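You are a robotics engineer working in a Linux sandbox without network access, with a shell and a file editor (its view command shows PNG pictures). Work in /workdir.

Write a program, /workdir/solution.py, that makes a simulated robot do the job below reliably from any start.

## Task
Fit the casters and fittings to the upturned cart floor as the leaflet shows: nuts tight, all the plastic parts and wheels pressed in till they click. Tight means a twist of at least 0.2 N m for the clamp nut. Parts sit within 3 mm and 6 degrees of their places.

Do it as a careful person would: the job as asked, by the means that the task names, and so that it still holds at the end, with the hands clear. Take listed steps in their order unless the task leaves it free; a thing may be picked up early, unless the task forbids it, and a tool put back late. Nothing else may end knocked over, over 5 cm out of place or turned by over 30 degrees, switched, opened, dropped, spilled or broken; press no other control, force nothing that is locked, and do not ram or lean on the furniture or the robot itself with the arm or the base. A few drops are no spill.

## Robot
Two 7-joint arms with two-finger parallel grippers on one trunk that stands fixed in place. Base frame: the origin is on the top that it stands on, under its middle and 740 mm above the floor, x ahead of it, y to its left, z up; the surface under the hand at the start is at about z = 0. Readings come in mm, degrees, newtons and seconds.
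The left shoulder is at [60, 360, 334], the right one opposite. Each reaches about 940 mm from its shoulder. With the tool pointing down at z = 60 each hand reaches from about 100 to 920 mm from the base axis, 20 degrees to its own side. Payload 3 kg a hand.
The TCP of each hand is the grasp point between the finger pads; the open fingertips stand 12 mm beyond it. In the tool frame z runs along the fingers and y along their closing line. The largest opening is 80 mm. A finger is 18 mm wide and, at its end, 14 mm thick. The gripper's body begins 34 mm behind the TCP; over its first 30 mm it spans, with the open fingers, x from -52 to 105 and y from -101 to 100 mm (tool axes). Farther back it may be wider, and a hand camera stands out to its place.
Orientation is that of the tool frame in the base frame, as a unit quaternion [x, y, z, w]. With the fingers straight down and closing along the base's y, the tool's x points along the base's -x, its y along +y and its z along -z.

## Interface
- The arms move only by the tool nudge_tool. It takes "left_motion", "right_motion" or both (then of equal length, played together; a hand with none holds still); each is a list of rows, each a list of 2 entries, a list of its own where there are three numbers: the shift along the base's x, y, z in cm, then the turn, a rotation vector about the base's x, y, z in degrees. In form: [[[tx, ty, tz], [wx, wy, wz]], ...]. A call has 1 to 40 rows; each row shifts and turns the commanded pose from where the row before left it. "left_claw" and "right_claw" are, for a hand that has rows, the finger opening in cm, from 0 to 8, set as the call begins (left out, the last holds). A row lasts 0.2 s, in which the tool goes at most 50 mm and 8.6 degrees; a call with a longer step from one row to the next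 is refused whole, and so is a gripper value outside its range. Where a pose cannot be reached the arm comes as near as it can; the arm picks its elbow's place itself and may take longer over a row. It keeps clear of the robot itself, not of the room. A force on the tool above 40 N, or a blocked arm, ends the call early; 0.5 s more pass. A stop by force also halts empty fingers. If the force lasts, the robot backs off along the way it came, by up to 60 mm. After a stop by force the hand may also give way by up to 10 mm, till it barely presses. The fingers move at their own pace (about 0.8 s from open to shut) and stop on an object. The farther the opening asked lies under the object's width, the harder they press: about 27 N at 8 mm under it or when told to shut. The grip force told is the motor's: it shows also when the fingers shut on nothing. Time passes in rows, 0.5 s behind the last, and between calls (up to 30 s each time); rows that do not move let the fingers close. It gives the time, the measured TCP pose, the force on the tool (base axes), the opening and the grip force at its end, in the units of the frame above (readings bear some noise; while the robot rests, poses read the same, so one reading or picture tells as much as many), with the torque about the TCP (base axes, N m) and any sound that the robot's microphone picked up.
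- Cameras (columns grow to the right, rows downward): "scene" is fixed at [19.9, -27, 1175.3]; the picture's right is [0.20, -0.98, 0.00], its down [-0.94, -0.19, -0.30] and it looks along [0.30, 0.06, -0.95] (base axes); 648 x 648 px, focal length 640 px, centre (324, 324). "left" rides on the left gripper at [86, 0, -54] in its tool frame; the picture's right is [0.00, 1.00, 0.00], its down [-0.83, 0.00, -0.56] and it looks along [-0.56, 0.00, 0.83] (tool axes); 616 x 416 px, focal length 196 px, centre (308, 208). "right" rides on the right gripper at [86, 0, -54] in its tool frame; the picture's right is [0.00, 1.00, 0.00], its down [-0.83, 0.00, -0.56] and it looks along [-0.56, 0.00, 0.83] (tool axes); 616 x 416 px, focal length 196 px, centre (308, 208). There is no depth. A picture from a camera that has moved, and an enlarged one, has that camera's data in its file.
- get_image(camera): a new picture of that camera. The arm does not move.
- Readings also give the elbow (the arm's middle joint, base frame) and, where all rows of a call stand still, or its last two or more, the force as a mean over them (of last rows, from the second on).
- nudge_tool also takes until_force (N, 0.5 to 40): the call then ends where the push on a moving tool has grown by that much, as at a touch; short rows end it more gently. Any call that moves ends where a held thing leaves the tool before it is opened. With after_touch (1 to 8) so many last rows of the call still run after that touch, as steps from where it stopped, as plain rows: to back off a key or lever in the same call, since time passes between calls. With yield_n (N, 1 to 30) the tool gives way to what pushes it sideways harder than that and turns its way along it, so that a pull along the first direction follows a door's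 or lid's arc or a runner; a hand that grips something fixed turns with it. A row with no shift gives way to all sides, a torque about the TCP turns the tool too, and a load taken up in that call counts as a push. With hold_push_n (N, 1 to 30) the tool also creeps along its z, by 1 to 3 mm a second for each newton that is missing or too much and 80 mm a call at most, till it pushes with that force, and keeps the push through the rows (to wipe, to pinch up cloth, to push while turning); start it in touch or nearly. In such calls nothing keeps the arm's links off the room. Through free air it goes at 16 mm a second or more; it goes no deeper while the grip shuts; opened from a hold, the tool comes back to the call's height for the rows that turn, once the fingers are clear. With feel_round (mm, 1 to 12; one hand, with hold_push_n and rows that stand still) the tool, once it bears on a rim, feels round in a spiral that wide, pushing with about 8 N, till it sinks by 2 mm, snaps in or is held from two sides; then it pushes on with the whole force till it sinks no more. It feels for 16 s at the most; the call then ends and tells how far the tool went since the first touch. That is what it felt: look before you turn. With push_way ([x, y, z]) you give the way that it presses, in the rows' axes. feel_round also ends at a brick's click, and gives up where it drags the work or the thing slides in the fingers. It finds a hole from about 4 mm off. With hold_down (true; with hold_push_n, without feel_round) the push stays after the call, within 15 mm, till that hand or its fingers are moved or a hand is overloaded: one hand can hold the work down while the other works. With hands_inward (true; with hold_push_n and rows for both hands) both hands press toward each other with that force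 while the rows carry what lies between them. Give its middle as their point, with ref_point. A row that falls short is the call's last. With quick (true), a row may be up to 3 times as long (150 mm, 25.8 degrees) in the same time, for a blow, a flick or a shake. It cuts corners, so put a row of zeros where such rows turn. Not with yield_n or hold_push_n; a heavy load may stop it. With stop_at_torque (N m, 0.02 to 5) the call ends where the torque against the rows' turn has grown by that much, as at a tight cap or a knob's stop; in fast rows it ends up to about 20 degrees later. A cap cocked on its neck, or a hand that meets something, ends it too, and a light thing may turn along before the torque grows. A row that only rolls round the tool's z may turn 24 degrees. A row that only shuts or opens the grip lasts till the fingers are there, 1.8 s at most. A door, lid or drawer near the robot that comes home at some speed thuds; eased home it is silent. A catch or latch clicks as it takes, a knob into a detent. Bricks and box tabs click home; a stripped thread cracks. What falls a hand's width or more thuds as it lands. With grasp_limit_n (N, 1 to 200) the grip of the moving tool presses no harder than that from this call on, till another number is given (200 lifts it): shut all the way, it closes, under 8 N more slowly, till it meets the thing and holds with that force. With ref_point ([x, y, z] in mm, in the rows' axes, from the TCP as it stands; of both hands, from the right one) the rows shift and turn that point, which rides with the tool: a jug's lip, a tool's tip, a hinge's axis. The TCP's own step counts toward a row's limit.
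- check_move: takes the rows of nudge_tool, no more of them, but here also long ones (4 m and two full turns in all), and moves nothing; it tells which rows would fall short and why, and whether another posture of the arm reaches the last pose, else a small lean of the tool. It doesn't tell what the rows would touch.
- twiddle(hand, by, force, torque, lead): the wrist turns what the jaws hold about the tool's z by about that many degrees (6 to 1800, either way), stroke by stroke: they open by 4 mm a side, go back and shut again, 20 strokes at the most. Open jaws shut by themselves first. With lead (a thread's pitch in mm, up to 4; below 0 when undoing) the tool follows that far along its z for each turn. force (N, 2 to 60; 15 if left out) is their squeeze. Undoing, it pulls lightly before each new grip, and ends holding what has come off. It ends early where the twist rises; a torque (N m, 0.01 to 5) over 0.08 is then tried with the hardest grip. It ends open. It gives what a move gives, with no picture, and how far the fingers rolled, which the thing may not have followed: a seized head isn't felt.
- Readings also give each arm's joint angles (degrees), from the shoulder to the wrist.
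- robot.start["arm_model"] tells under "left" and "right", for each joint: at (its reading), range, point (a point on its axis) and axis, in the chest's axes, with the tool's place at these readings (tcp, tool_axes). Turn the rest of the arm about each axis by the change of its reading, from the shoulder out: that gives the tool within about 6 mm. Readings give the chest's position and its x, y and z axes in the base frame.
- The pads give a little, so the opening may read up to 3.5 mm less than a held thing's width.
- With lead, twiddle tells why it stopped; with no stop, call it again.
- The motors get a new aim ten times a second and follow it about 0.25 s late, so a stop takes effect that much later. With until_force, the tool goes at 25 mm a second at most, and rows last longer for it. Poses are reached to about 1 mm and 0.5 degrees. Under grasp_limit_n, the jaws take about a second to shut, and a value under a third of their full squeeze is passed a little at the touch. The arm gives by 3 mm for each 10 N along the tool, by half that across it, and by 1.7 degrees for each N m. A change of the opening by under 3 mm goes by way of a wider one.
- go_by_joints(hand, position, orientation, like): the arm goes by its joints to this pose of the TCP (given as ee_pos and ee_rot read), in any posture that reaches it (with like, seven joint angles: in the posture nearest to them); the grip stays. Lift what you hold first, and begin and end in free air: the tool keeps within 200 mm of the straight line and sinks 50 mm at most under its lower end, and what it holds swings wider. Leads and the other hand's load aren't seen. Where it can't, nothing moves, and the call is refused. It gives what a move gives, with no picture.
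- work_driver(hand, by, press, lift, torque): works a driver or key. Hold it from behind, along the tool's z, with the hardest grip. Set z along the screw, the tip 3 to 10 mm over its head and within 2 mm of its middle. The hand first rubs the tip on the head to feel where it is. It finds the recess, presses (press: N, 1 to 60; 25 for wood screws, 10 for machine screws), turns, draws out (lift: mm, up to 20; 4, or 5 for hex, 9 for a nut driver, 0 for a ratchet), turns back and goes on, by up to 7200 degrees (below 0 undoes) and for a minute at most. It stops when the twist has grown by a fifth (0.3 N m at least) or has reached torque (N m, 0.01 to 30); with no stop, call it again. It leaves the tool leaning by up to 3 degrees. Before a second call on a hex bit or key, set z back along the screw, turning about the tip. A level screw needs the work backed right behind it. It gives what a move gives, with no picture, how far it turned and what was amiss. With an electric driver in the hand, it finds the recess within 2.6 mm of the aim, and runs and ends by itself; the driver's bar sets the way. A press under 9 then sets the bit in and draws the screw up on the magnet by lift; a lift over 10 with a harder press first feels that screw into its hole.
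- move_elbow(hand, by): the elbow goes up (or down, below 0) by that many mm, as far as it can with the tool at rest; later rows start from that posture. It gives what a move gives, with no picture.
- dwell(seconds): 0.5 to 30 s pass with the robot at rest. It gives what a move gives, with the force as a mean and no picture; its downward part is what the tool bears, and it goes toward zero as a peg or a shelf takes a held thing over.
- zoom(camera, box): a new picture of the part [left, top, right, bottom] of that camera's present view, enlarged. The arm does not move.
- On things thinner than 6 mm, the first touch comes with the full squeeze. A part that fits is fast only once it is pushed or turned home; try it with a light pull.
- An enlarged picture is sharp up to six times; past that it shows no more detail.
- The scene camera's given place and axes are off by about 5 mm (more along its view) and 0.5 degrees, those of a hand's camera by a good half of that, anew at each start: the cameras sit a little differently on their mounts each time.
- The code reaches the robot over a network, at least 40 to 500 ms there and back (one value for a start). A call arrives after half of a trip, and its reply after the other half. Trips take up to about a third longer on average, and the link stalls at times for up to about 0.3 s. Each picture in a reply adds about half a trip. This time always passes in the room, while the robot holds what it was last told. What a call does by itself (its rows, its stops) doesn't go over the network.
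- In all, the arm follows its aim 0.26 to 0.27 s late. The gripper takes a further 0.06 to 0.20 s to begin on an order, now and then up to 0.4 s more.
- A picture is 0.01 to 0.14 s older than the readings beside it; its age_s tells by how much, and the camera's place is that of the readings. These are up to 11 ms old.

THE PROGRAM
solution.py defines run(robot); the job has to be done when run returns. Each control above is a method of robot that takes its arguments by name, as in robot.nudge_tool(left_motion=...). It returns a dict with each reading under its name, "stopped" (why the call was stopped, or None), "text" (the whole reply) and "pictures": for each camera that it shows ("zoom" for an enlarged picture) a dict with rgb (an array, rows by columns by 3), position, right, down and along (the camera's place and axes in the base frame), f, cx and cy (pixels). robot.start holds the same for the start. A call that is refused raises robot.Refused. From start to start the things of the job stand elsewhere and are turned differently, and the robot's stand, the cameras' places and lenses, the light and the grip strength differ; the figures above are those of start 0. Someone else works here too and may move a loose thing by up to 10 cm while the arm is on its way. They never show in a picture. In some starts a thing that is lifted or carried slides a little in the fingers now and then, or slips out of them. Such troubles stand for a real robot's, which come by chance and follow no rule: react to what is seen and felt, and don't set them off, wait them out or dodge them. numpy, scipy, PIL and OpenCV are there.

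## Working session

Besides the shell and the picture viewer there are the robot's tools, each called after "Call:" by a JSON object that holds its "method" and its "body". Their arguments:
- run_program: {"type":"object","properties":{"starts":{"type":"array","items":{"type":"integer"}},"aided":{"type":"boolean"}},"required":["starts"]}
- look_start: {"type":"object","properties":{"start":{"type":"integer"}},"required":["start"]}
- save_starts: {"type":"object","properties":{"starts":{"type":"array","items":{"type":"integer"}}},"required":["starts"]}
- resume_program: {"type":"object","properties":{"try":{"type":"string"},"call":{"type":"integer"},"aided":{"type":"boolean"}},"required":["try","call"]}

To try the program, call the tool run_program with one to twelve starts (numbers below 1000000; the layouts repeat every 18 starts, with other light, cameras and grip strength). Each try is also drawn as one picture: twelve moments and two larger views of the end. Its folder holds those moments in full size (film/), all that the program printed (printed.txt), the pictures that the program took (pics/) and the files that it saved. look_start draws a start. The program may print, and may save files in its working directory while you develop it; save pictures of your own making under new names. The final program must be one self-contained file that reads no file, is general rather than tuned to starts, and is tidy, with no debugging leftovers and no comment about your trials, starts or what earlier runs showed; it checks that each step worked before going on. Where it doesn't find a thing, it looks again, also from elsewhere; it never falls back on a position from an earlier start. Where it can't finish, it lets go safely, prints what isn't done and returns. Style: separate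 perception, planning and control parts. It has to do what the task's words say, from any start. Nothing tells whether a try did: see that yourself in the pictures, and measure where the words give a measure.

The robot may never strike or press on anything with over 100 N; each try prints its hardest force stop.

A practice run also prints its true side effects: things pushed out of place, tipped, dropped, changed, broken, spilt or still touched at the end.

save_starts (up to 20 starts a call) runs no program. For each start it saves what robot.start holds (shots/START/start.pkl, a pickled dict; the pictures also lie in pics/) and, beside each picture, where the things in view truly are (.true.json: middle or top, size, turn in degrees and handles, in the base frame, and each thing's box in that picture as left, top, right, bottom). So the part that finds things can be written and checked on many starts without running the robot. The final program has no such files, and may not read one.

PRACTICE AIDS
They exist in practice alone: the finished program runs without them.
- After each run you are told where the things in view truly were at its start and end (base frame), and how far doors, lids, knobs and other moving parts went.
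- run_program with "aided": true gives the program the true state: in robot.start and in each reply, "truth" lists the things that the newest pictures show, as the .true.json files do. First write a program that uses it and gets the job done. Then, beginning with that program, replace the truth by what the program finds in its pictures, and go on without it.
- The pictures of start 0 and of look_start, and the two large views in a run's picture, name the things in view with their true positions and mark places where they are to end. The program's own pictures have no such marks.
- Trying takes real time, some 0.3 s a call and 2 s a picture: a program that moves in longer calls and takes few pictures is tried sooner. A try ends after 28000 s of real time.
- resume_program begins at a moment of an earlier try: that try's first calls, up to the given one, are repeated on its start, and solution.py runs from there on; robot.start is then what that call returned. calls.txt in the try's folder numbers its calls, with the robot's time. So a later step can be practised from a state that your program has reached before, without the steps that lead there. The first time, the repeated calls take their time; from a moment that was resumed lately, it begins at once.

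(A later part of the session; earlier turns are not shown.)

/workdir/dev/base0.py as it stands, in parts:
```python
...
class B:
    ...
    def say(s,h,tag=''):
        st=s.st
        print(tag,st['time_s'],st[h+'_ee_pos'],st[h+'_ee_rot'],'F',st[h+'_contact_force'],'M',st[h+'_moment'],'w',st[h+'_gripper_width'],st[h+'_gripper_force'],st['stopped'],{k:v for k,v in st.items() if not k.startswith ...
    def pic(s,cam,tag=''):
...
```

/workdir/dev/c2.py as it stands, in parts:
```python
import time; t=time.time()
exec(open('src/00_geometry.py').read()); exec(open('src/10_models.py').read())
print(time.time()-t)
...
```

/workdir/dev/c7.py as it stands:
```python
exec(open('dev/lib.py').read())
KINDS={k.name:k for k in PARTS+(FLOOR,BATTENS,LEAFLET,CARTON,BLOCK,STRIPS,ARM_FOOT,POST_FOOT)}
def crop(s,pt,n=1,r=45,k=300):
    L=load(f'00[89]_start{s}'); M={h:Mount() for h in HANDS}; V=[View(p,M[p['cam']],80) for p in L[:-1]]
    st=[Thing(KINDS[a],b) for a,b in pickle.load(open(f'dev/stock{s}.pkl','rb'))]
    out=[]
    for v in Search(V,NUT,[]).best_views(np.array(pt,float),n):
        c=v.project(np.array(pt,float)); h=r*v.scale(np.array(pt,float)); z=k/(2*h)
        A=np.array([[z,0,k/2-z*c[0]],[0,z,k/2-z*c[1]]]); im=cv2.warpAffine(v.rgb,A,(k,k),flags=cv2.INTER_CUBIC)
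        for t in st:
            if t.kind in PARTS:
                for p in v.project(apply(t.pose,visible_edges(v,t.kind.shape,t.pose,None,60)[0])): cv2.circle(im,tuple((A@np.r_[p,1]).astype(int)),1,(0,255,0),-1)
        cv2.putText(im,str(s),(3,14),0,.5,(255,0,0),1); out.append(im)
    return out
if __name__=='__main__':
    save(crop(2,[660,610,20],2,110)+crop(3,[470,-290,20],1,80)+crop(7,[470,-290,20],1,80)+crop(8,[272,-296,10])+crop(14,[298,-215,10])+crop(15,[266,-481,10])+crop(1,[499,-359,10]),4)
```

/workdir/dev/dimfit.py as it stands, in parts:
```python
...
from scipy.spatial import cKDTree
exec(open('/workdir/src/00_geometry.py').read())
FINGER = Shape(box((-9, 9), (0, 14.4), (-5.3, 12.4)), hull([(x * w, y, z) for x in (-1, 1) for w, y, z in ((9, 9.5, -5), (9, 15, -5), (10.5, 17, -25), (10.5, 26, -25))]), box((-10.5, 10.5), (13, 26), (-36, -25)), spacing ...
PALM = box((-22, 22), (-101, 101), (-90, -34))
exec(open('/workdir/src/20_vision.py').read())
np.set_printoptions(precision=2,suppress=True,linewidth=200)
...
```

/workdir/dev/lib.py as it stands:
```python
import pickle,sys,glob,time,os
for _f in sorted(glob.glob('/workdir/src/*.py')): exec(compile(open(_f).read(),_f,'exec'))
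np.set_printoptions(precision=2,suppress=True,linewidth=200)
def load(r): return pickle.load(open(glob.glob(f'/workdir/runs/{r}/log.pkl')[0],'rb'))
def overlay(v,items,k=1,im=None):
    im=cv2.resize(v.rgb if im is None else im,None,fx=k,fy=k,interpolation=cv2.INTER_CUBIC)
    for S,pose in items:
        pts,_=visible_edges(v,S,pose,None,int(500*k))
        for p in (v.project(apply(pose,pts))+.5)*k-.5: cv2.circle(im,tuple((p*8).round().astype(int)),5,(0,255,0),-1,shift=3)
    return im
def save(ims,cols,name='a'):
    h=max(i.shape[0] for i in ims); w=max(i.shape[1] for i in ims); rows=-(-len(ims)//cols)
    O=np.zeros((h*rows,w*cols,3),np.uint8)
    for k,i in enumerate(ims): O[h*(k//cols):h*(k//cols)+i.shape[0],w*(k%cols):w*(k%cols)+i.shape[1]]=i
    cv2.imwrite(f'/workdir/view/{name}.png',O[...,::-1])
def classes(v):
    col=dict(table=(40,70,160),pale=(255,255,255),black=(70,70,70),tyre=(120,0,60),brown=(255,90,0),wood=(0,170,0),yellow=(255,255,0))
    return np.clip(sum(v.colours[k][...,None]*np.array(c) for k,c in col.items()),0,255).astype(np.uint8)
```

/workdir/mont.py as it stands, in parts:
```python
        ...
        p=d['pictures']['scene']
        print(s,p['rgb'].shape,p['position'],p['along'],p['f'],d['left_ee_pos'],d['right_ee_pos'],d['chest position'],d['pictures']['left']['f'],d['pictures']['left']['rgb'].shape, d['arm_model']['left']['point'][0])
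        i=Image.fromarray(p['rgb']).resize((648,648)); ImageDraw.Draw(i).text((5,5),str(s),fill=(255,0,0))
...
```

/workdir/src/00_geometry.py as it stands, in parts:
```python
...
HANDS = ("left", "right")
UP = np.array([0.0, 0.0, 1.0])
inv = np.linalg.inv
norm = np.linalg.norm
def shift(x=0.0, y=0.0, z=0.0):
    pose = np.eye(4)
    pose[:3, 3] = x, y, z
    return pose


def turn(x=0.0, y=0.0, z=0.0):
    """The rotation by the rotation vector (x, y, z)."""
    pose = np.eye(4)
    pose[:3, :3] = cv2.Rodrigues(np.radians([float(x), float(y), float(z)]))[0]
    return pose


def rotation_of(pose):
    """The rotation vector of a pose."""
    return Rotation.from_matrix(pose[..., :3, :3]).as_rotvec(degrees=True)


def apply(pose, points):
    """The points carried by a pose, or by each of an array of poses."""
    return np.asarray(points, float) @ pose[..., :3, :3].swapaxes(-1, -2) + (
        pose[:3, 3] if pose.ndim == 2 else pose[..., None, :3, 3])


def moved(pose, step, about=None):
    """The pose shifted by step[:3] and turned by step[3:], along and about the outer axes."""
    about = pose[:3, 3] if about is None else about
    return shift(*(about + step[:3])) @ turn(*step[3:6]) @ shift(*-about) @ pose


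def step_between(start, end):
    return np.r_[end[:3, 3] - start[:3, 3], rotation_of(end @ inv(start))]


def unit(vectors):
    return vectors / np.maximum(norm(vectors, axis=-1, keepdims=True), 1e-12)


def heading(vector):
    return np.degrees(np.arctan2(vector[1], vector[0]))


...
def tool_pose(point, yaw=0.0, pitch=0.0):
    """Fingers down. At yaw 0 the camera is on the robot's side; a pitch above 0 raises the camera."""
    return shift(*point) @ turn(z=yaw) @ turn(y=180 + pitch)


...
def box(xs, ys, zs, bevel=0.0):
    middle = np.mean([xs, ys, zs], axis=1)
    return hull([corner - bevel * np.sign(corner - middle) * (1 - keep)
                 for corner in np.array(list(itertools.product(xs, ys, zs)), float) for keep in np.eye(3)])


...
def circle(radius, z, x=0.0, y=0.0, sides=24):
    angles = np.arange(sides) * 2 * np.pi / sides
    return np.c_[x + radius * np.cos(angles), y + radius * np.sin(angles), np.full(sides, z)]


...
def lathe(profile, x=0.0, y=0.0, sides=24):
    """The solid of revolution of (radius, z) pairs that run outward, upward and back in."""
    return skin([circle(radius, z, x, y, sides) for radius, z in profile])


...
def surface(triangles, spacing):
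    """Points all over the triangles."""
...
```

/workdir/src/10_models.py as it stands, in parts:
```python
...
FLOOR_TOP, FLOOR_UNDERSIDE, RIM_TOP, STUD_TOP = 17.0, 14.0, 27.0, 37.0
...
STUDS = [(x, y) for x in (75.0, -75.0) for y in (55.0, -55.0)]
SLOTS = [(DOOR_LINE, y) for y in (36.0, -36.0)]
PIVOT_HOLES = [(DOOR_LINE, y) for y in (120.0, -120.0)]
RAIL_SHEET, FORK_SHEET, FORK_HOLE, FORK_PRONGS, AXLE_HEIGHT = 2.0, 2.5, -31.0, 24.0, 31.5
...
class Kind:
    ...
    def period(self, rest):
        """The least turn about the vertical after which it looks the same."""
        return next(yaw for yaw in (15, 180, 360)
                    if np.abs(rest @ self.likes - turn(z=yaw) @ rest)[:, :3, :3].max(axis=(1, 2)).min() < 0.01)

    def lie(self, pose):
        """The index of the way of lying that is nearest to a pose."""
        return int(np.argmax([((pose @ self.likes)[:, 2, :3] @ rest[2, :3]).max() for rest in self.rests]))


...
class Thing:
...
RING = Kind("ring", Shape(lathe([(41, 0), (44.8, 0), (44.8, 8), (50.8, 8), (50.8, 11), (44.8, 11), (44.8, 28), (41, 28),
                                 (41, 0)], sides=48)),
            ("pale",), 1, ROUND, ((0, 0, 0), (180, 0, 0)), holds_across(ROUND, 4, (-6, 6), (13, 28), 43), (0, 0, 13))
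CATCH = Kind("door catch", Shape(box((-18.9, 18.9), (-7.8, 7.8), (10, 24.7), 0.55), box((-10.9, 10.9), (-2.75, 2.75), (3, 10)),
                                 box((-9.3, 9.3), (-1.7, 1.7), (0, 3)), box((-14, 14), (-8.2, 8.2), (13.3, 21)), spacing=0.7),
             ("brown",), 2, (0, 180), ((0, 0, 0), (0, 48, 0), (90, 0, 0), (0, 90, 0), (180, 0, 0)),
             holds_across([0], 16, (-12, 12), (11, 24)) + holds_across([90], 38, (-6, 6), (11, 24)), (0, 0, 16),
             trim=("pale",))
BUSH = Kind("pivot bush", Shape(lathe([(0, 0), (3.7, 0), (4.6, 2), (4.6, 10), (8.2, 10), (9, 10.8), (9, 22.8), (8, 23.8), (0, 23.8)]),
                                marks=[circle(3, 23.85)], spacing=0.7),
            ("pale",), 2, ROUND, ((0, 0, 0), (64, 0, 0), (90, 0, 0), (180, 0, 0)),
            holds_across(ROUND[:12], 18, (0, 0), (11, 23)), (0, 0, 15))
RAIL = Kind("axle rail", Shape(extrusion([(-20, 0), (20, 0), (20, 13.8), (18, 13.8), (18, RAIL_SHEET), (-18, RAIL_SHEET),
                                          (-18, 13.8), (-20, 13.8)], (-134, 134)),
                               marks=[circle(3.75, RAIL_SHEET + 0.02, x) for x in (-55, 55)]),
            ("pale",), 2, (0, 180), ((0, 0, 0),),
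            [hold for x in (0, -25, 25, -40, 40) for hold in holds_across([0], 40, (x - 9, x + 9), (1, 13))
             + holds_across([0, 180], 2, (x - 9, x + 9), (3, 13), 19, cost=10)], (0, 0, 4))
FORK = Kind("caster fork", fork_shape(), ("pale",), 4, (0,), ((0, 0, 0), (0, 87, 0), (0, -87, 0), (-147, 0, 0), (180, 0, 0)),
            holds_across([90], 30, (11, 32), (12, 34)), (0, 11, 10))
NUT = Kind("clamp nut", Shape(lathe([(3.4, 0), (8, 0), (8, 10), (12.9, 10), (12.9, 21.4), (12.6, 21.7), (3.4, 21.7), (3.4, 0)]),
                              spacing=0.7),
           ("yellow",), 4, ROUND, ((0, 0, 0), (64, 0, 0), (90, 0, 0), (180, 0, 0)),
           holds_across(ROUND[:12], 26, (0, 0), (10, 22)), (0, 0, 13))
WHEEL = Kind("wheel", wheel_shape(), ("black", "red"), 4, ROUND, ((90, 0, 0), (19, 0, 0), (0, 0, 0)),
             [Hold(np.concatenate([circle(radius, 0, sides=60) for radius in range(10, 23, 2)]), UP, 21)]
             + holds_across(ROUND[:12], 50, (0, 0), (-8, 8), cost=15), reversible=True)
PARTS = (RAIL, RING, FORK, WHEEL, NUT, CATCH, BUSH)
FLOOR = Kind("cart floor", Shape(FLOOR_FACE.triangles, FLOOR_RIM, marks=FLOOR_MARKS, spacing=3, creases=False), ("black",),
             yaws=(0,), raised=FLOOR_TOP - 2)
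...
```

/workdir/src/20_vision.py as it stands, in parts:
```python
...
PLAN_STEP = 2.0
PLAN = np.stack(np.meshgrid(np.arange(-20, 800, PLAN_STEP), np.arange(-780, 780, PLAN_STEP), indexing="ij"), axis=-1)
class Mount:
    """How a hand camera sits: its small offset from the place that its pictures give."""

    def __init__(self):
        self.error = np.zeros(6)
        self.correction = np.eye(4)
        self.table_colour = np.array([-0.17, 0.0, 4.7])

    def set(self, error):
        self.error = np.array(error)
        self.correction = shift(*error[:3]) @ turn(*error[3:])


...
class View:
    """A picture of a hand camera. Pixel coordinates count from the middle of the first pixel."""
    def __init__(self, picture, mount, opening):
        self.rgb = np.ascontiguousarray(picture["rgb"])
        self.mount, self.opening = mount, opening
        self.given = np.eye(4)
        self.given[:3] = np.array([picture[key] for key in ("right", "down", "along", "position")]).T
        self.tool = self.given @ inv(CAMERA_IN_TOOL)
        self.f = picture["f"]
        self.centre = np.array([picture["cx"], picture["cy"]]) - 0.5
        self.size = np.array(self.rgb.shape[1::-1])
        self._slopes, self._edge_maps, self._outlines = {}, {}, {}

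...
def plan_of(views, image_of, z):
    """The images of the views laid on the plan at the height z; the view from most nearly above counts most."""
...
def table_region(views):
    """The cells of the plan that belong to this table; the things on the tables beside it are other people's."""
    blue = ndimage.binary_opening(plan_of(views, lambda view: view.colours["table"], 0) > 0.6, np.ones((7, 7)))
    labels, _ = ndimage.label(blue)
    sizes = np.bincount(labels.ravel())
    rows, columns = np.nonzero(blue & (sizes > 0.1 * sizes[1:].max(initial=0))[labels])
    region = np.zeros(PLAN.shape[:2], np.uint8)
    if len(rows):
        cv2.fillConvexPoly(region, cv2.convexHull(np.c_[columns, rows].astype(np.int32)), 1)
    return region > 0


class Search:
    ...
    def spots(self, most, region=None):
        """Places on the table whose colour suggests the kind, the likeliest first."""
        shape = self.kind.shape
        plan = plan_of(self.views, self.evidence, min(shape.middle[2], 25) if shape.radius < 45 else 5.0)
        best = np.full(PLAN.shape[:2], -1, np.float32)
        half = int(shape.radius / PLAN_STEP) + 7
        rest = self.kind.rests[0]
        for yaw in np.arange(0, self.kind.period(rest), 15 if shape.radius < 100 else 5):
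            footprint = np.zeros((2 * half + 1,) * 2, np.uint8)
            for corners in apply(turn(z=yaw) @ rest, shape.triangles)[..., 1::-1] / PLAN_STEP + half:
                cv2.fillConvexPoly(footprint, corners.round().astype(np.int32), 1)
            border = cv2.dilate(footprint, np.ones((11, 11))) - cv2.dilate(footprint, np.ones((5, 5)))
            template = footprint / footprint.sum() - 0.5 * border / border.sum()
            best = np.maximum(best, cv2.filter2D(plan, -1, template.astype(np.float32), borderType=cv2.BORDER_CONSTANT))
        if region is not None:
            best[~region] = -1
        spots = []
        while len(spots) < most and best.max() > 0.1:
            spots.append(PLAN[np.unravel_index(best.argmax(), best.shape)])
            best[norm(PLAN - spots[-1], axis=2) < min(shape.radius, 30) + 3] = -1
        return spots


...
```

View /workdir/view/a.png

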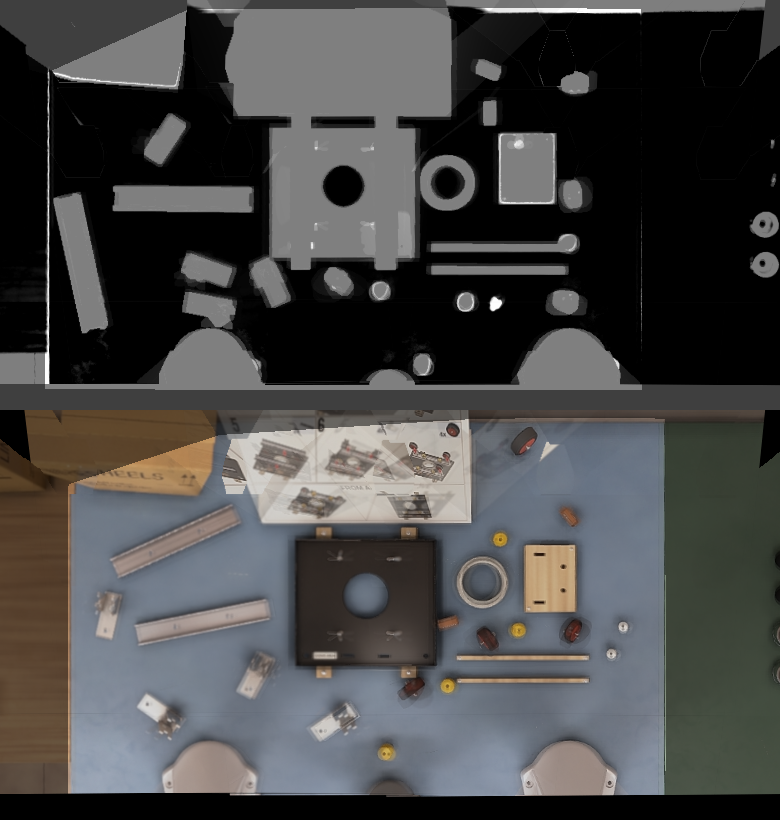

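```bash
cd /workdir && python - <<'E'
s=open('src/20_vision.py').read()
s=s.replace("""        plan = plan_of(self.views, self.evidence, min(shape.middle[2], 25) if shape.radius < 45 else 5.0)
""","""        plans = [plan_of(self.views, self.evidence, z) for z in ((shape.middle[2], shape.middle[2] + 16) if shape.radius < 45 else (5,))]
""")
s=s.replace("""            best = np.maximum(best, cv2.filter2D(plan, -1, template.astype(np.float32), borderType=cv2.BORDER_CONSTANT))
""","""            for plan in plans:
                best = np.maximum(best, cv2.filter2D(plan, -1, template.astype(np.float32), borderType=cv2.BORDER_CONSTANT))
""")
s=s.replace("    return region > 0\n","    return ndimage.binary_erosion(region, iterations=7)\n")
open('src/20_vision.py','w').write(s)
import pickle
st=pickle.load(open('shots/0/start.pkl','rb')); print({k:(v if k!='pictures' and k!='text' else 0) for k,v in st.items() if k in('arm_model','chest axes','chest position')}['arm_model']['left'])
E
cat > src/30_planning.py <<'E'

# ======================================================================================================
# Planning
# ======================================================================================================

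FINGER_POINTS, BODY_POINTS = surface(FINGER, 3.5), surface(HAND_BODY, 12)
PITCHES = (0, 10, -10, 20, -20, 30, -30, 40, -35, 50, 60, 70)
FITS = ((6.0, 4, 0), (3.5, 2, 5), (2.0, 1, 16))      # the play of each finger, the margin round it, the cost


def finger_points(opening, shut_to=None):
    """Points on both fingers, also where they sweep as they shut."""
    points = FINGER_POINTS + [0, opening / 2, 0]
    if shut_to is not None:
        points = np.r_[points, FINGER_POINTS[FINGER_POINTS[:, 1] < 1] + [0, shut_to / 2, 0]]
    return np.r_[points, points * [1, -1, 1]]


def between(start, end, shift_step, turn_step):
    """Evenly spaced poses after start, up to end."""
    step = step_between(start, end)
    count = max(1, int(np.ceil(max(norm(step[:3]) / shift_step, norm(step[3:]) / turn_step))))
    return [moved(start, step * (number + 1) / count) for number in range(count)]


def traced(poses, shift_step, turn_step):
    return np.array([poses[0]] + [pose for start, end in zip(poses, poses[1:]) for pose in between(start, end, shift_step, turn_step)])


class Room:
    """A map of heights. What is clear of it can also come and go straight from above."""
    CORNER, SIZE = np.array([-150, -950]), np.array([1100, 1900])

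    def __init__(self, solids):
        triangles = np.concatenate(solids)
        heights = np.zeros(self.SIZE, np.float32)
        corners = ((triangles[..., :2] - self.CORNER)[..., ::-1] * 8).round().astype(np.int32)
        tops = triangles[..., 2].max(axis=1)
        for index in np.argsort(tops):
            cv2.fillConvexPoly(heights, corners[index], float(tops[index]), shift=3)
        self._maps = {0: heights}

    def heights(self, points, margin):
        """The highest thing within a margin of each point."""
        if margin not in self._maps:
            square = round(0.41 * margin)
            self._maps[margin] = cv2.dilate(cv2.dilate(self._maps[0], np.ones((2 * square + 1,) * 2)),
                                            cv2.getStructuringElement(cv2.MORPH_CROSS, (3, 3)), iterations=margin - square)
        cells = np.clip(points[..., :2] - self.CORNER + 0.5, 0, self.SIZE - 1).astype(int)
        return self._maps[margin][cells[..., 0], cells[..., 1]]

    def clear(self, poses, points, margin, headroom):
        """Which of the poses keep all the points, given in the pose's frame, clear."""
        free = np.ones(len(poses), bool)
        for sample in (points[::32], points[::6], points):
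            left = np.flatnonzero(free)
            for index in np.array_split(left, 1 + len(left) * len(sample) // 300000):
                world = apply(poses[index], sample)
                free[index] = np.all(world[..., 2] > self.heights(world, margin) + headroom, axis=1)
        return free


ROBOT_ROOM = Room([lathe([(radius, 1500), (0, 1500)], x, y) for x, y, radius in ((60, 360, 106), (60, -360, 106), (0, 0, 38))])


class Arm:
    """The kinematics of one arm. A posture is a row of seven joint angles."""
    EASY = np.array([0.0, 10.0, 0.0, 118.0, 0.0, 52.0, 0.0])

    def __init__(self, start, hand):
        model = start["arm_model"][hand]
        chest = frame(start["chest axes"], start["chest position"])
        self.at, (self.low, self.high) = np.array(model["at"]), np.array(model["range"], float).T
        self.axes, self.pivots = np.array(model["axis"]) @ chest[:3, :3].T, apply(chest, model["point"])
        self.tool = chest @ frame(model["tool_axes"], model["tcp"])
        self.twists = np.zeros((7, 4, 4))
        self.twists[:, :3, :3] = np.cross(np.eye(3), self.axes[:, None])
        self.twists[:, :3, 3] = np.cross(self.pivots, self.axes)

    def forward(self, postures):
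        """The tool's pose, the joints' axes and the joints' pivots for each posture."""
        angles = np.radians(postures - self.at).T[..., None, None]
        twists = self.twists[:, None]
        links = np.stack(list(itertools.accumulate(np.eye(4) + np.sin(angles) * twists + (1 - np.cos(angles)) * twists @ twists,
                                                   np.matmul)), axis=1)
        return (links[:, -1] @ self.tool, np.einsum("njab,jb->nja", links[..., :3, :3], self.axes),
                np.einsum("njab,jb->nja", links[..., :3, :3], self.pivots) + links[..., :3, 3])

    def solve(self, poses, seeds=None):
        """Postures with the elbow up that reach the poses, and the room (degrees) that each has to the nearest limit."""
        if seeds is None:
            seeds = np.tile(self.EASY, (len(poses), 1))
            seeds[:, 0] = heading((poses[:, :3, 3] - 200 * poses[:, :3, 2] - self.pivots[0]).T)
            seeds[:, 6] = seeds[:, 0] - heading(poses[:, :3, 1].T) + 90
        postures, middle = np.array(seeds, float), (self.low + self.high) / 2
        for _ in range(30):
            postures[:, :6] = np.clip(postures[:, :6], self.low[:6], self.high[:6])
            tools, axes, pivots = self.forward(postures)
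            miss = np.c_[(poses - tools)[:, :3, 3] / 300, np.radians(rotation_of(poses @ inv(tools)))][..., None]
            jacobian = np.concatenate([np.cross(axes, tools[:, None, :3, 3] - pivots) / 300, axes], axis=2).swapaxes(1, 2)
            drift = np.radians(middle - postures)[..., None] * np.array([0, 0, 0.3, 0, 0.05, 0, 0])[:, None]
            step = drift + jacobian.swapaxes(1, 2) @ np.linalg.solve(jacobian @ jacobian.swapaxes(1, 2) + 1e-3 * np.eye(6),
                                                                     miss - jacobian @ drift)
            postures += np.degrees(step[..., 0] / np.maximum(1, np.abs(step).max(axis=1) / 0.35))
        postures[:, 6] = (postures[:, 6] - middle[6] + 180) % 360 + middle[6] - 180
        slack = np.minimum(postures - self.low, self.high - postures).min(axis=1)
        return postures, np.where(norm(miss[..., 0], axis=1) < 0.01, slack, -1)

    def clear(self, room, postures):
        """Which of the postures keep the forearm and the wrist clear."""
        pivots = self.forward(postures)[2]
        points = np.concatenate([np.linspace(pivots[:, 3], pivots[:, 5], 5, axis=1)[:, 1:], pivots[:, 6:]], axis=1)
        return np.all(points[..., 2] > room.heights(points, 75) + 70, axis=1)


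def grips_on(thing, holds):
    """The tool poses that take a thing by the holds, and what each costs for being shallow or off balance."""
    poses, costs = [np.zeros((0, 4, 4))], [np.zeros(0)]
    balance = apply(thing.pose, thing.kind.balance)
    for hold, side in itertools.product(holds, (1, -1)):
        axis = side * thing.pose[:3, :3] @ hold.axis
        if abs(axis[2]) > 0.25:
            continue
        patch, down = apply(thing.pose, hold.patch), unit(axis * axis[2] - UP)
        for pitch in PITCHES:
            tool = frame([np.cross(axis, down), axis, down], patch.mean(axis=0)) @ turn(y=pitch)
            local = apply(inv(tool), patch)
            sideways = np.arange(-5, 6) * 4.0
            offsets = np.array([(x, 0, local[:, 2].min() + depth - FINGER_TIP) for depth in np.arange(3, 22, 1.5)
                                for x in sideways[np.abs(sideways) < np.abs(local[:, 0]).max() + 4.5]])
            x, _, z = np.moveaxis(local - offsets[:, None], -1, 0)
            touched = (np.abs(x) < PAD_HALF_WIDTH - 1) & (z > PAD_ROOT) & (z < FINGER_TIP - 0.4)
            count = np.maximum(touched.sum(axis=1), 1)
            contact = touched @ patch / count[:, None]
            good = count >= 0.24 * count.max()
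            cost = (hold.cost + 5 * (count.max() / count - 1) + 0.5 * np.abs((touched * x).sum(axis=1) / count)
                    + 0.25 * norm((contact - balance)[:, :2], axis=1) + 0.02 * np.abs(offsets[:, 0]))
            tools = np.tile(tool, (len(offsets), 1, 1))
            tools[:, :3, 3] = apply(tool, offsets)
            poses.append(tools[good])
            costs.append(cost[good])
    return np.concatenate(poses), np.concatenate(costs)


def lean_of(poses):
    return np.degrees(np.arccos(np.clip(-poses[..., 2, 2], -1, 1)))


@dataclass
class Transfer:
    """How a part is taken from where it lies to a target."""
    cost: float
    hand: str
    grip: np.ndarray                                 # the tool in the part's frame
    width: float
    play: float                                      # of each finger as the part is taken
    way_out: list                                    # where the part goes, in its own frame, before it can be lifted
    target: np.ndarray
    release_play: float


class Planner:
    def __init__(self, start):
        self.arms = {hand: Arm(start, hand) for hand in HANDS}
        self.surroundings = [box((-1, 1), (-1, 1), (0, 1))]
        self.shunned = []                            # (hand, pose) that turned out not to work

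    def room(self, things):
        return Room(self.surroundings + [thing.triangles for thing in things])

    def reach_cost(self, hand, room, poses):
        """What it costs the arm to reach each pose from above; infinite where it can't."""
        if not len(poses):
            return np.zeros(0)
        keys = np.c_[poses[:, :3, 1:3].reshape(-1, 6) * 20, poses[:, :3, 3] / 25].round().astype(int)
        _, first, back = np.unique(keys, axis=0, return_index=True, return_inverse=True)
        arm, poses = self.arms[hand], poses[first]
        postures, slack = arm.solve(poses)
        slack = np.minimum(slack, arm.solve(shift(z=70) @ poses, postures)[1])
        costs = np.where((slack > 4) & arm.clear(room, postures),
                         0.02 * np.maximum(30 - slack, 0) ** 2 + 0.02 * np.abs(postures[:, [0, 2, 4]]).sum(axis=1), np.inf)
        for other in [pose for name, pose in self.shunned if name == hand]:
            costs[(norm(rotation_of(poses @ inv(other)), axis=1) < 18) & (norm((poses - other)[:, :3, 3], axis=1) < 40)] += 40
        return costs[back.ravel()]

    @staticmethod
    def body_clear(room, poses):
        free = room.clear(poses, BODY_POINTS, 7, 4)
        free[free] = ROBOT_ROOM.clear(poses[free], BODY_POINTS, 0, 0)
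        return free

    def fit_cost(self, room, poses, width):
        """What it costs the hand to fit in at each pose, and the play that its fingers can have there."""
        costs, plays = np.full(len(poses), np.inf), np.zeros(len(poses))
        index = np.arange(len(poses))
        for number, (play, margin, cost) in enumerate(FITS[::-1]):
            index = index[room.clear(poses[index], finger_points(width + 2 * play, width), margin, 0.7 + margin / 2)]
            if number == 0:
                index = index[self.body_clear(room, poses[index])]
            costs[index], plays[index] = cost + 0.15 * lean_of(poses[index]), play
        return costs, plays

    def ways_out(self, thing, others):
        """The ways (lists of poses) by which a part can come from under the floor; one empty way if it lies free."""
        floor = next(other for other in others if other.kind is FLOOR)
        plate, points = Room([floor.triangles]), surface(thing.kind.shape.triangles, 4)
        if thing.middle[2] > FLOOR_TOP + 5 or plate.clear(thing.pose[None], points, 1, -3)[0]:
            return [[]]
        below = self.room([other for other in others if other is not floor])
        ways = [[shift(*(length * direction)) @ thing.pose] for length in (6, 12, 20, 30, 45, 60, 80, 110, 150)
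                for direction in circle(1, 0)]
        hole = floor.pose[:3, 3]
        for side in (1, -1) if norm((thing.middle - hole)[:2]) < HOLE_RADIUS else ():
            reach = thing.kind.shape.corners[:, 1].max()
            start = shift(*(hole - thing.middle)[:2]) @ thing.pose @ shift(y=-side * 8)
            tipped = start @ shift(0, -side * reach, 1) @ turn(x=side * 35) @ shift(y=side * reach)
            ends = apply(tipped, [(0, -reach, 0), (0, reach, 0)])
            ways.append([start, *between(start, tipped, 10, 9), shift(*(hole - ends.mean(axis=0))[:2]) @ tipped])

        def passes(way):
            world = apply(traced([thing.pose] + way, 4, 4), points)
            under = (world[..., 2] < FLOOR_UNDERSIDE + 0.5) | (world[..., 2] > plate.heights(world, 0) - 1)
            bumps = np.sum(~under | (world[..., 2] < below.heights(world, 1) - 2), axis=1)
            return bumps[-1] == 0 and bumps.max() <= bumps[0]
        ends_free = plate.clear(np.array([way[-1] for way in ways]), points, 3, -3)
        return list(itertools.islice((way for way, free in zip(ways, ends_free) if free and passes(way)), 4)) or [[]]

    def transfer(self, thing, others, targets, lean=55.0, favoured=None):
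        """The cheapest Transfer of a part to one of the targets (pairs of pose and cost), or None."""
        room, itself = self.room(others), Room([thing.triangles])
        ways, best = self.ways_out(thing, others), None
        for width in {hold.width for hold in thing.kind.holds}:
            picks, costs = grips_on(thing, [hold for hold in thing.kind.holds if hold.width == width])
            costs += 0.15 * lean_of(picks)
            for chunk in np.array_split(np.argsort(costs), 1 + len(costs) // 500):
                if not len(chunk) or (best and costs[chunk[0]] > best.cost - 3):
                    break
                chunk = chunk[itself.clear(picks[chunk], finger_points(width + 12, width + 7), 1, 1)
                              & itself.clear(picks[chunk], BODY_POINTS, 7, 3)]
                for plan in self._pair(thing, room, picks[chunk], costs[chunk] - 0.15 * lean_of(picks[chunk]), width, ways, targets, lean):
                    plan.cost += 2 * (plan.hand != favoured)
                    best = plan if best is None or plan.cost < best.cost else best
        return best

    def _pair(self, thing, room, picks, costs, width, ways, targets, lean):
        """For each hand, the best combination of one of the picks with one of the targets."""
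        fit, plays = self.fit_cost(room, picks, width)
        grips, way_numbers = inv(thing.pose) @ picks, np.full(len(picks), -1)
        for number, way in enumerate(ways):
            index = np.flatnonzero(np.isfinite(fit) & (way_numbers < 0))
            for pose in traced([thing.pose] + way, 6, 6)[1:]:
                tools = pose @ grips[index]
                index = index[room.clear(tools, finger_points(width), 2, 0.7) & self.body_clear(room, tools)]
            way_numbers[index] = number
        for hand in HANDS:
            index = np.flatnonzero(way_numbers >= 0)
            pick_costs = costs[index] + fit[index] + 2 * way_numbers[index] + self.reach_cost(hand, room, picks[index])
            index, pick_costs = index[np.isfinite(pick_costs)], pick_costs[np.isfinite(pick_costs)]
            places = (np.array([pose for pose, _ in targets]) @ grips[index, None]).reshape(-1, 4, 4)
            totals = (pick_costs[:, None] + [cost for _, cost in targets]).ravel()
            usable = np.flatnonzero((lean_of(places) < lean) & (np.abs(places[:, 2, 1]) < 0.3))
            place_costs, release_plays = self.fit_cost(room, places[usable], width)
            place_costs[np.isfinite(place_costs)] += self.reach_cost(hand, room, places[usable][np.isfinite(place_costs)])
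            if np.isfinite(place_costs).any():
                best = np.argmin(totals[usable] + place_costs)
                pick, target = index[usable[best] // len(targets)], targets[usable[best] % len(targets)][0]
                yield Transfer(totals[usable[best]] + place_costs[best], hand, grips[pick], width, plays[pick],
                               [inv(thing.pose) @ pose for pose in ways[way_numbers[pick]]], target, release_plays[best])

    def resting_places(self, thing, others, region, rests):
        """Targets on the roomiest parts of the table near a part, in the given ways of lying."""
        room, kind = self.room(others), thing.kind
        spare = ndimage.distance_transform_edt(region & (room.heights(PLAN, 2) < 1)) * PLAN_STEP
        worth = (np.minimum(spare, min(kind.shape.radius, 50) + 50) - 0.04 * norm(PLAN - thing.middle[:2], axis=2)
                 - 0.3 * np.maximum(np.abs(PLAN[..., 0] - 420) - 130, 0))
        targets = []
        for number in range(3):
            spot = PLAN[np.unravel_index(worth.argmax(), worth.shape)]
            worth[norm(PLAN - spot, axis=2) < 80] = -np.inf
            poses = np.array([shift(*spot) @ turn(z=yaw) @ kind.rests[rest] @ like for rest in rests for yaw in range(0, 360, 30)
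                              for like in (kind.likes if kind.period(kind.rests[rest]) > 15 and len(kind.likes) > 2 else kind.likes[:1])])
            targets += [(pose, 4 * number) for pose in poses[room.clear(poses, kind.shape.skin, 15, -1)]]
        return targets

    def stance(self, things, poses, costs, opening, margin, hands=HANDS):
        """(hand, pose) for the cheapest of the poses that an empty hand can take, or None."""
        room = self.room(things)
        free = room.clear(poses, finger_points(opening), margin, margin / 2) & self.body_clear(room, poses)
        totals = np.array([costs[free] + self.reach_cost(hand, room, poses[free]) + 3 * number for number, hand in enumerate(hands)])
        if not np.isfinite(totals).any():
            return None
        hand, best = np.unravel_index(totals.argmin(), totals.shape)
        return hands[hand], poses[free][best]

    def routes(self, hand, things, posture, start, goal, points):
        """Ways from start to goal, the lowest first: (poses of the level part, posture at its end)."""
        arm, room = self.arms[hand], self.room(things)
        points, seeds = np.r_[points, BODY_POINTS], np.array([posture, arm.solve(goal[None])[0][0]])
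        for level in (0, 70, 100, 130, 170, 220, 280, 350, 420):
            ends = np.array([shift(z=max(level - pose[2, 3], 0)) @ pose for pose in (start, goal)])
            postures, slack = arm.solve(ends, seeds)
            postures = np.linspace(*postures, 25)
            poses = arm.forward(postures)[0]
            poses[:, 2, 3] = np.linspace(*ends[:, 2, 3], 25)
            poses[[0, -1]] = ends
            if slack[1] > 0 and (room.clear(poses, points, 12, 12) & arm.clear(room, postures)).all():
                yield poses, postures[-1]
E
python - <<'E'
s=open('/workdir/src/00_geometry.py').read()
s=s.replace('''def rotation_of(pose):''','''def frame(axes, origin):
    """The pose with the given x, y and z axes."""
    pose = shift(*origin)
    pose[:3, :3] = np.transpose(axes)
    return pose


def rotation_of(pose):''')
open('/workdir/src/00_geometry.py','w').write(s)
s=open('/workdir/src/20_vision.py').read()
s=s.replace('''        self.given = np.eye(4)
        self.given[:3] = np.array([picture[key] for key in ("right", "down", "along", "position")]).T
''','''        self.given = frame([picture[key] for key in ("right", "down", "along")], picture["position"])
''')
open('/workdir/src/20_vision.py','w').write(s)
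E
cat > dev/c9.py <<'E'
exec(open('dev/lib.py').read())
st=pickle.load(open('shots/0/start.pkl','rb')); P=Planner(st); a=P.arms['left']
print(len(FINGER_POINTS),len(BODY_POINTS)); print(a.forward(np.array([st['left_joint angles']]))[0][0]); print(a.forward(np.array([st['left_joint angles']]))[2][0])
poses=np.array([tool_pose((x,y,40),yaw,p) for x,y,yaw,p in ((430,100,0,0),(430,100,90,0),(430,100,-90,0),(430,100,180,0),(430,100,0,50),(430,100,90,50),(200,360,0,50),(600,-200,0,0))])
t=time.time(); q,s=a.solve(poses); print(np.c_[q,s].round(),time.time()-t)
E
python dev/c9.py
```

```text
{'at': [4.74, 9.95, 3.0, 117.9, -0.66, 52.16, 8.1], 'range': [[-164.0, 164.0], [-99.0, 99.0], [-164.0, 164.0], [6.0, 174.0], [-164.0, 164.0], [-33.0, 179.0], [-209.0, 119.0]], 'point': [[60.0, 360.0, 0.0], [60.0, 360.0, 0.0], [114.4, 355.5, 311.3], [194.9, 344.5, 297.0], [545.4, 295.6, 126.7], [545.4, 295.6, 126.7], [632.6, 283.2, 19.7]], 'axis': [[0.0, 0.0, -1.0], [0.0826, 0.9966, 0.0], [-0.1722, 0.0143, -0.985], [0.1339, 0.991, -0.0091], [-0.7819, 0.1113, 0.6134], [0.1409, 0.99, 0.0], [-0.0001, 0.0, 1.0]], 'slides': [False, False, False, False, False, False, False], 'tcp': [632.6, 283.2, -80.3], 'tool_axes': [[-1.0, -0.0001, -0.0001], [-0.0001, 1.0, 0.0], [0.0001, 0.0, -1.0]]}
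299 936
[[ -1.    -0.    -0.   632.45]
 [ -0.     1.     0.   284.  ]
 [  0.     0.    -1.   253.04]
 [  0.     0.     0.     1.  ]]
[[ 60.   360.3  333.9 ]
 [ 60.   360.3  333.9 ]
 [114.67 355.82 645.15]
 [195.17 344.87 630.78]
 [545.55 296.23 460.17]
 [545.55 296.23 460.17]
 [632.6  283.93 353.04]]
[[  31.   21.    3.  145.   -4.   14.   38.   29.]
 [  32.   21.    2.  145.   -4.   14.  128.   -9.]
 [  32.   21.    2.  145.   -4.   14.  -52.   29.]
 [  31.   21.    3.  145.   -4.   14. -142.   29.]
 [  25.   39.    2.  110.   19.   78.   15.   60.]
 [  21.   24.    3.  142.  102.   44.   18.   32.]
 [   0.   13.    0.  166.    0.   51.    0.    8.]
 [  46.   66.    1.   56.   -1.   57.   46.   33.]] 0.008115530014038086
```

```bash
cd /workdir && python - <<'E'
s=open('src/30_planning.py').read()
s=s.replace("seeds[:, 0] = heading((poses","seeds[:, 0] = -heading((poses").replace("seeds[:, 0] - heading(poses[:, :3, 1].T) + 90","seeds[:, 0] + heading(poses[:, :3, 1].T) - 90")
s=s.replace('''        pivots = self.forward(postures)[2]
        points = np.concatenate([np.linspace(pivots[:, 3], pivots[:, 5], 5, axis=1)[:, 1:], pivots[:, 6:]], axis=1)
''','''        tools, _, pivots = self.forward(postures)
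        points = np.concatenate([np.linspace(pivots[:, 3], pivots[:, 5], 5, axis=1), apply(tools, [(0, 0, -207)])], axis=1)
''')
open('src/30_planning.py','w').write(s)
s=open('src/10_models.py').read()
s+='''
FORK_SEATS = [shift(x, y, FLOOR_TOP + RAIL_SHEET) @ turn(z=0 if y > 0 else 180) @ shift(y=-FORK_HOLE) for x, y in STUDS]
SEATS = {                                            # in the floor's frame, in the order of the leaflet
    RING: [shift(z=FLOOR_TOP - 8)],
    CATCH: [shift(x, y, FLOOR_TOP - 10) @ turn(z=90) for x, y in SLOTS],
    BUSH: [shift(x, y, FLOOR_TOP - 10) for x, y in PIVOT_HOLES],
    RAIL: [shift(x, 0, FLOOR_TOP) @ turn(z=90) for x, _ in STUDS[::2]],
    FORK: FORK_SEATS,
    NUT: [shift(x, y, FLOOR_TOP + RAIL_SHEET + FORK_SHEET) for x, y in STUDS],
    WHEEL: [seat @ shift(0, FORK_PRONGS, AXLE_HEIGHT) @ turn(y=90) for seat in FORK_SEATS]}
'''
open('src/10_models.py','w').write(s)
E
cat > dev/c9.py <<'E'
exec(open('dev/c7.py').read().split("if __name__")[0]); cv2.setNumThreads(1)
def yp(T):
    p=np.degrees(np.arctan2(T[2,0],-T[2,2])); return f"{heading(T[:3,1])-90:.0f}/{p:.0f}"
for s in map(int,sys.argv[1:]):
    L=load(f'00[89]_start{s}'); V=[View(p,Mount(),80) for p in L[:-1]]; region=table_region(V)
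    known=[Thing(KINDS[a],b) for a,b in pickle.load(open(f'dev/stock{s}.pkl','rb'))]; F=[t for t in known if t.kind is FLOOR][0].pose
    P=Planner(pickle.load(open(f'shots/{s}/start.pkl','rb'))); t0=time.time(); out=[]
    def aside(th,rests):
        oth=[k for k in known if k is not th]; pl=P.transfer(th,oth,P.resting_places(th,oth,region,rests),lean=75)
        if pl: th.pose=pl.target; out.append(f"[aside {th.kind.name.split()[-1]} {pl.cost:.0f} L{th.kind.lie(th.pose)} w{len(pl.way_out)}]")
        return pl
    for th in known:
        if th.kind in PARTS and norm((th.middle-F[:3,3])[:2])<46:
            if not aside(th,[0]): out.append('[hole stuck]'); th.pose=shift(300,900)
    for kind,seats in SEATS.items():
        o=[]
        for seat in seats:
            for attempt in range(3):
                T=[(shift(z=d)@F@seat@like,d*.8) for like in kind.likes for d in ((0,4,8,12) if kind is RAIL else (0,))]
                loose=[k for k in known if k.kind is kind and not k.fitted]; t=time.time()
                pls=[(P.transfer(th,[k for k in known if k is not th],T,lean=2 if kind in(NUT,WHEEL) else 55),th) for th in loose]
                ok=[p for p in pls if p[0]]
                if ok:
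                    pl,th=min(ok,key=lambda p:p[0].cost); a=th.pose@pl.grip; b=pl.target@pl.grip
                    o.append(f"{pl.hand[0]}{pl.cost:.0f}"+(f"({yp(a)}>{yp(b)} w{pl.width} p{pl.play:.0f},{pl.release_play:.0f} z{b[2,3]:.0f} o{len(pl.way_out)})" if pl.cost>30 or len(sys.argv)==2 else '')); th.pose=F@seat; th.fitted=True; break
                th=loose[0]; l=kind.lie(th.pose)
                if not any(aside(th,[r]) for r in ([0] if l==0 else range(l))): o.append(f'FAIL@{th.middle[:2].round()}L{l}'); th.pose=F@seat; th.fitted=True; break
        out.append(kind.name.split()[-1]+' '+' '.join(o))
    print(s,' | '.join(out),f'{time.time()-t0:.0f}s',flush=True)
E
export OMP_NUM_THREADS=1 OPENBLAS_NUM_THREADS=1; python dev/c9.py 2
```

```text
2 ring l15(-120/0>-60/0 w4 p6,6 z34 o0) | catch r12(84/10>0/10 w38 p6,6 z34 o0) l25(-190/10>0/10 w38 p6,6 z34 o0) | [aside bush 8 L0 w0] | [aside bush 8 L0 w0] | [aside bush 8 L0 w0] | [aside bush 8 L0 w0] | [aside bush 8 L0 w0] | [aside bush 8 L0 w0] | bush  | rail l30(-270/0>-90/0 w40 p6,6 z43 o0) l34(-108/30>-90/30 w2 p6,6 z35 o0) | fork r8(47/0>-270/0 w30 p6,6 z52 o0) r18(-166/-10>-270/-10 w30 p4,6 z51 o0) l28(16/50>-90/50 w30 p6,6 z47 o0) r19(-13/30>-90/30 w30 p6,6 z49 o0) | [aside nut 14 L0 w0] | [aside nut 14 L0 w0] | [aside nut 14 L0 w0] | nut r6(-45/0>45/0 w26 p6,6 z47 o0) l6(-135/0>-120/0 w26 p6,6 z47 o0) l19(-105/0>-225/0 w26 p6,6 z47 o0) | wheel l7(-193/-0>-90/-0 w21 p6,6 z74 o0) l7(-81/0>-90/0 w21 p6,6 z74 o0) l29(-177/-0>-90/-0 w21 p6,6 z74 o0) l20(-158/-0>-180/-0 w50 p6,6 z49 o0) 358s
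```

```bash
cd /workdir && sed -i 's/for d in ((0,4,8,12) if kind is RAIL else (0,))/for d in {RAIL:(0,4,8,12),BUSH:(3,5)}.get(kind,(0,))/; s/for attempt in range(3):/for attempt in range(4):/; s/if not any(aside/if attempt==3 or not any(aside/' dev/c9.py && export OMP_NUM_THREADS=1 OPENBLAS_NUM_THREADS=1; python -m cProfile -s cumtime dev/c9.py 2 | head -32 | cut -c1-1200
```

```text
2 ring l15(-120/0>-60/0 w4 p6,6 z34 o0) | catch r12(84/10>0/10 w38 p6,6 z34 o0) l25(-190/10>0/10 w38 p6,6 z34 o0) | bush r17(-45/0>75/0 w18 p6,6 z43 o0) l21(-75/-10>-225/-10 w18 p6,6 z43 o0) | rail l30(-270/0>-90/0 w40 p6,6 z43 o0) l34(-108/30>-90/30 w2 p6,6 z35 o0) | fork r8(47/0>-270/0 w30 p6,6 z52 o0) r18(-166/-10>-270/-10 w30 p4,6 z51 o0) l28(16/50>-90/50 w30 p6,6 z47 o0) r19(-13/30>-90/30 w30 p6,6 z49 o0) | [aside nut 14 L0 w0] | [aside nut 14 L0 w0] | [aside nut 14 L0 w0] | nut r6(-45/0>45/0 w26 p6,6 z47 o0) l6(-135/0>-120/0 w26 p6,6 z47 o0) l19(-105/0>-225/0 w26 p6,6 z47 o0) FAIL@[290. 306.]L0 | wheel l7(-193/-0>-90/-0 w21 p6,6 z74 o0) l7(-81/0>-90/0 w21 p6,6 z74 o0) l29(-177/-0>-90/-0 w21 p6,6 z74 o0) l20(-158/-0>-180/-0 w50 p6,6 z58 o0) 185s
         34219729 function calls (34201535 primitive calls) in 187.394 seconds

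   Ordered by: cumulative time

   ncalls  tottime  percall  cumtime  percall filename:lineno(function)
    404/1    0.008    0.000  187.453  187.453 {built-in method builtins.exec}
        1    0.072    0.072  187.453  187.453 c9.py:1(<module>)
       46    0.129    0.003  184.177    4.004 30_planning.py:228(transfer)
      830    0.309    0.000  154.097    0.186 30_planning.py:245(_pair)
     2148    0.125    0.000   95.455    0.044 30_planning.py:171(reach_cost)
     2634    9.584    0.004   90.982    0.035 30_planning.py:89(solve)
     9174    5.112    0.001   78.272    0.009 30_planning.py:52(clear)
     1611    0.213    0.000   58.178    0.036 30_planning.py:192(fit_cost)
    30986   30.796    0.001   51.013    0.002 30_planning.py:43(heights)
40933/38917    0.034    0.000   33.779    0.001 {built-in method builtins.any}
        6    0.000    0.000   33.729    5.622 c9.py:27(<genexpr>)
        3    0.006    0.002   33.729   11.243 c9.py:8(aside)
    79020    8.609    0.000   33.584    0.000 00_geometry.py:46(rotation_of)
    80337   11.950    0.000   27.597    0.000 30_planning.py:80(forward)
     1611    0.032    0.000   24.821    0.015 30_planning.py:186(body_clear)
    49347   23.608    0.000   23.673    0.000 00_geometry.py:51(apply)
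    79020   15.438    0.000   16.500    0.000 _linalg.py:1689(svd)
   293970    0.309    0.000   14.145    0.000 fromnumeric.py:51(_wrapfunc)
   116680    0.337    0.000   14.051    0.000 fromnumeric.py:2241(clip)
   116680    0.130    0.000   13.516    0.000 {method 'clip' of 'numpy.ndarray' objects}
   116680   13.385    0.000   13.385    0.000 _methods.py:98(_clip)
   160674    0.126    0.000   13.348    0.000 einsumfunc.py:1057(einsum)
   160674   13.222    0.000   13.222    0.000 {built-in method numpy._core._multiarray_umath.c_einsum}
    91451    2.693    0.000    7.305    0.000 numeric.py:1556(cross)
       62    2.504    0.040    5.923    0.096 30_planning.py:116(grips_on)
    87557    3.814    0.000    4.944    0.000 _linalg.py:557(inv)
```

```bash
cd /workdir && python - <<'E'
s=open('src/30_planning.py').read()
s=s.replace('''        cells = np.clip(points[..., :2] - self.CORNER + 0.5, 0, self.SIZE - 1).astype(int)
        return self._maps[margin][cells[..., 0], cells[..., 1]]
''','''        rows, columns = ((points[..., axis] + (0.5 - self.CORNER[axis])).astype(np.int32) for axis in (0, 1))
        return self._maps[margin].take(rows * self.SIZE[1] + columns, mode="clip")
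''').replace("CORNER, SIZE = np.array([-150, -950]), np.array([1100, 1900])","CORNER, SIZE = (-150, -950), (1100, 1900)")
s=s.replace('''                world = apply(poses[index], sample)
                free[index] = np.all(world[..., 2] > self.heights(world, margin) + headroom, axis=1)
''','''                world = (poses[index, :3].astype(np.float32) @ np.c_[sample, np.ones(len(sample))].T.astype(np.float32)).swapaxes(1, 2)
                free[index] = np.all(world[..., 2] > self.heights(world, margin) + headroom, axis=1)
''').replace("len(sample) // 300000","len(sample) // 50000")
s=s.replace('''        return (links[:, -1] @ self.tool, np.einsum("njab,jb->nja", links[..., :3, :3], self.axes),
                np.einsum("njab,jb->nja", links[..., :3, :3], self.pivots) + links[..., :3, 3])
''','''        lines = links[..., :3, :3] @ np.stack([self.axes, self.pivots], axis=2)
        return links[:, -1] @ self.tool, lines[..., 0], lines[..., 1] + links[..., :3, 3]
''')
s=s.replace('''np.radians(rotation_of(poses @ inv(tools)))][..., None]''','''np.cross(tools[:, :3, :3], poses[:, :3, :3], axis=1).sum(axis=2) / 2][..., None]''')
s=s.replace('''        _, first, back = np.unique(keys, axis=0, return_index=True, return_inverse=True)
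        arm, poses = self.arms[hand], poses[first]
        postures, slack = arm.solve(poses)
        slack = np.minimum(slack, arm.solve(shift(z=70) @ poses, postures)[1])
''','''        arm, keys = self.arms[hand], [(hand, key.tobytes()) for key in keys]
        new = {key: pose for key, pose in zip(keys, poses) if key not in self._postures}
        if new:
            postures, slack = arm.solve(np.array(list(new.values())))
            slack = np.minimum(slack, arm.solve(shift(z=70) @ np.array(list(new.values())), postures)[1])
            self._postures.update(zip(new, np.c_[postures, slack]))
        solved = np.array([self._postures[key] for key in keys])
        postures, slack = solved[:, :7], solved[:, 7]
''').replace("        return costs[back.ravel()]\n","        return costs\n")
s=s.replace('''that turned out not to work
''','''that turned out not to work
        self._postures = {}
''')
s=s.replace("for _ in range(30):","for _ in range(20):")
open('src/30_planning.py','w').write(s)
E
sed -i "s/o.append(f'FAIL@/pickle.dump([(k.kind.name,k.pose) for k in known],open('dev\/fail.pkl','wb')); o.append(f'FAIL@/" dev/c9.py
export OMP_NUM_THREADS=1 OPENBLAS_NUM_THREADS=1; python -m cProfile -s tottime dev/c9.py 2 | head -14 | cut -c1-1200
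cat > dev/c10.py <<'E'
exec(open('dev/c7.py').read().split("if __name__")[0])
known=[Thing(KINDS[a],b) for a,b in pickle.load(open('dev/fail.pkl','rb'))]; F=[t for t in known if t.kind is FLOOR][0].pose
P=Planner(pickle.load(open(f'shots/2/start.pkl','rb')))
th=[t for t in known if t.kind is NUT and t.pose[2,3]<5][0]; room=P.room([t for t in known if t is not th])
for pose in (th.pose,F@SEATS[NUT][3]):
    T=np.array([tool_pose(apply(pose,(0,0,25)),y) for y in range(0,360,30)])
    print(pose[:3,3],P.fit_cost(room,T,26)[0],P.reach_cost('left',room,T),P.reach_cost('right',room,T))
print([(t.kind.name,t.middle.round()) for t in known if t.kind in(WHEEL,NUT)])
E
python dev/c10.py
```

```text
2 ring l15(-120/0>-60/0 w4 p6,6 z34 o0) | catch r11(84/10>0/10 w38 p6,6 z34 o0) l15(-190/10>0/10 w38 p6,6 z34 o0) | bush r21(15/10>30/10 w18 p6,6 z43 o0) l21(-75/-10>-225/-10 w18 p6,6 z43 o0) | rail l30(-270/0>-90/0 w40 p6,6 z43 o0) l34(-108/30>-90/30 w2 p6,6 z35 o0) | fork r8(47/0>-270/0 w30 p6,6 z52 o0) r19(-166/-10>-270/-10 w30 p4,6 z51 o0) l28(16/50>-90/50 w30 p6,6 z47 o0) r19(-13/30>-90/30 w30 p6,6 z49 o0) | [aside nut 14 L0 w0] | [aside nut 15 L0 w0] | [aside nut 15 L0 w0] | nut l6(-90/0>-120/0 w26 p6,6 z47 o0) l6(-150/0>-90/0 w26 p6,6 z47 o0) l19(-255/0>-225/0 w26 p6,6 z47 o0) FAIL@[290. 306.]L0 | wheel l7(-193/-0>-90/-0 w21 p6,6 z74 o0) l7(-81/0>-90/0 w21 p6,6 z74 o0) l27(-177/-0>-90/-0 w21 p6,6 z74 o0) l20(-158/-0>0/-0 w50 p6,6 z58 o0) 45s
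         17771147 function calls (17752953 primitive calls) in 49.266 seconds

   Ordered by: internal time

   ncalls  tottime  percall  cumtime  percall filename:lineno(function)
     9225    7.846    0.001   20.142    0.002 30_planning.py:52(clear)
      736    5.373    0.007    5.373    0.007 {dilate}
    54592    2.974    0.000    2.974    0.000 {method 'take' of 'numpy.ndarray' objects}
       62    2.680    0.043    6.323    0.102 30_planning.py:116(grips_on)
   110357    2.265    0.000    3.049    0.000 _index_tricks_impl.py:344(__getitem__)
    23647    2.132    0.000    2.865    0.000 30_planning.py:80(forward)
   786598    2.030    0.000    2.030    0.000 {method 'reduce' of 'numpy.ufunc' objects}
     1116    1.590    0.001    9.030    0.008 30_planning.py:89(solve)
[290. 306.   0.] [ 0. inf  0.  0.  0.  0.  0. inf  0.  0.  0.  0.] [inf inf inf inf inf inf inf inf inf inf inf inf] [inf inf inf inf inf inf inf inf inf inf inf inf]
[352.18  41.13  21.5 ] [ 5. 16.  5.  5.  0. 16. 16. 16.  5.  5.  0. 16.] [1.79 1.78 7.82  inf 4.59 1.78 1.78 1.78 1.78 1.79 1.79 1.79] [1.35 1.3  1.32  inf 1.5  1.4  1.35 1.3  2.19  inf  inf 2.9 ]
[('wheel', array([ 237., -315.,   25.])), ('wheel', array([ 141., -150.,   25.])), ('wheel', array([ 353., -206.,   25.])), ('wheel', array([216.,  50.,  25.])), ('clamp nut', array([502.,  41.,  32.])), ('clamp nut', array([502., 151.,  32.])), ('clamp nut', array([290., 306.,  11.])), ('clamp nut', array([352., 151.,  32.]))]
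```

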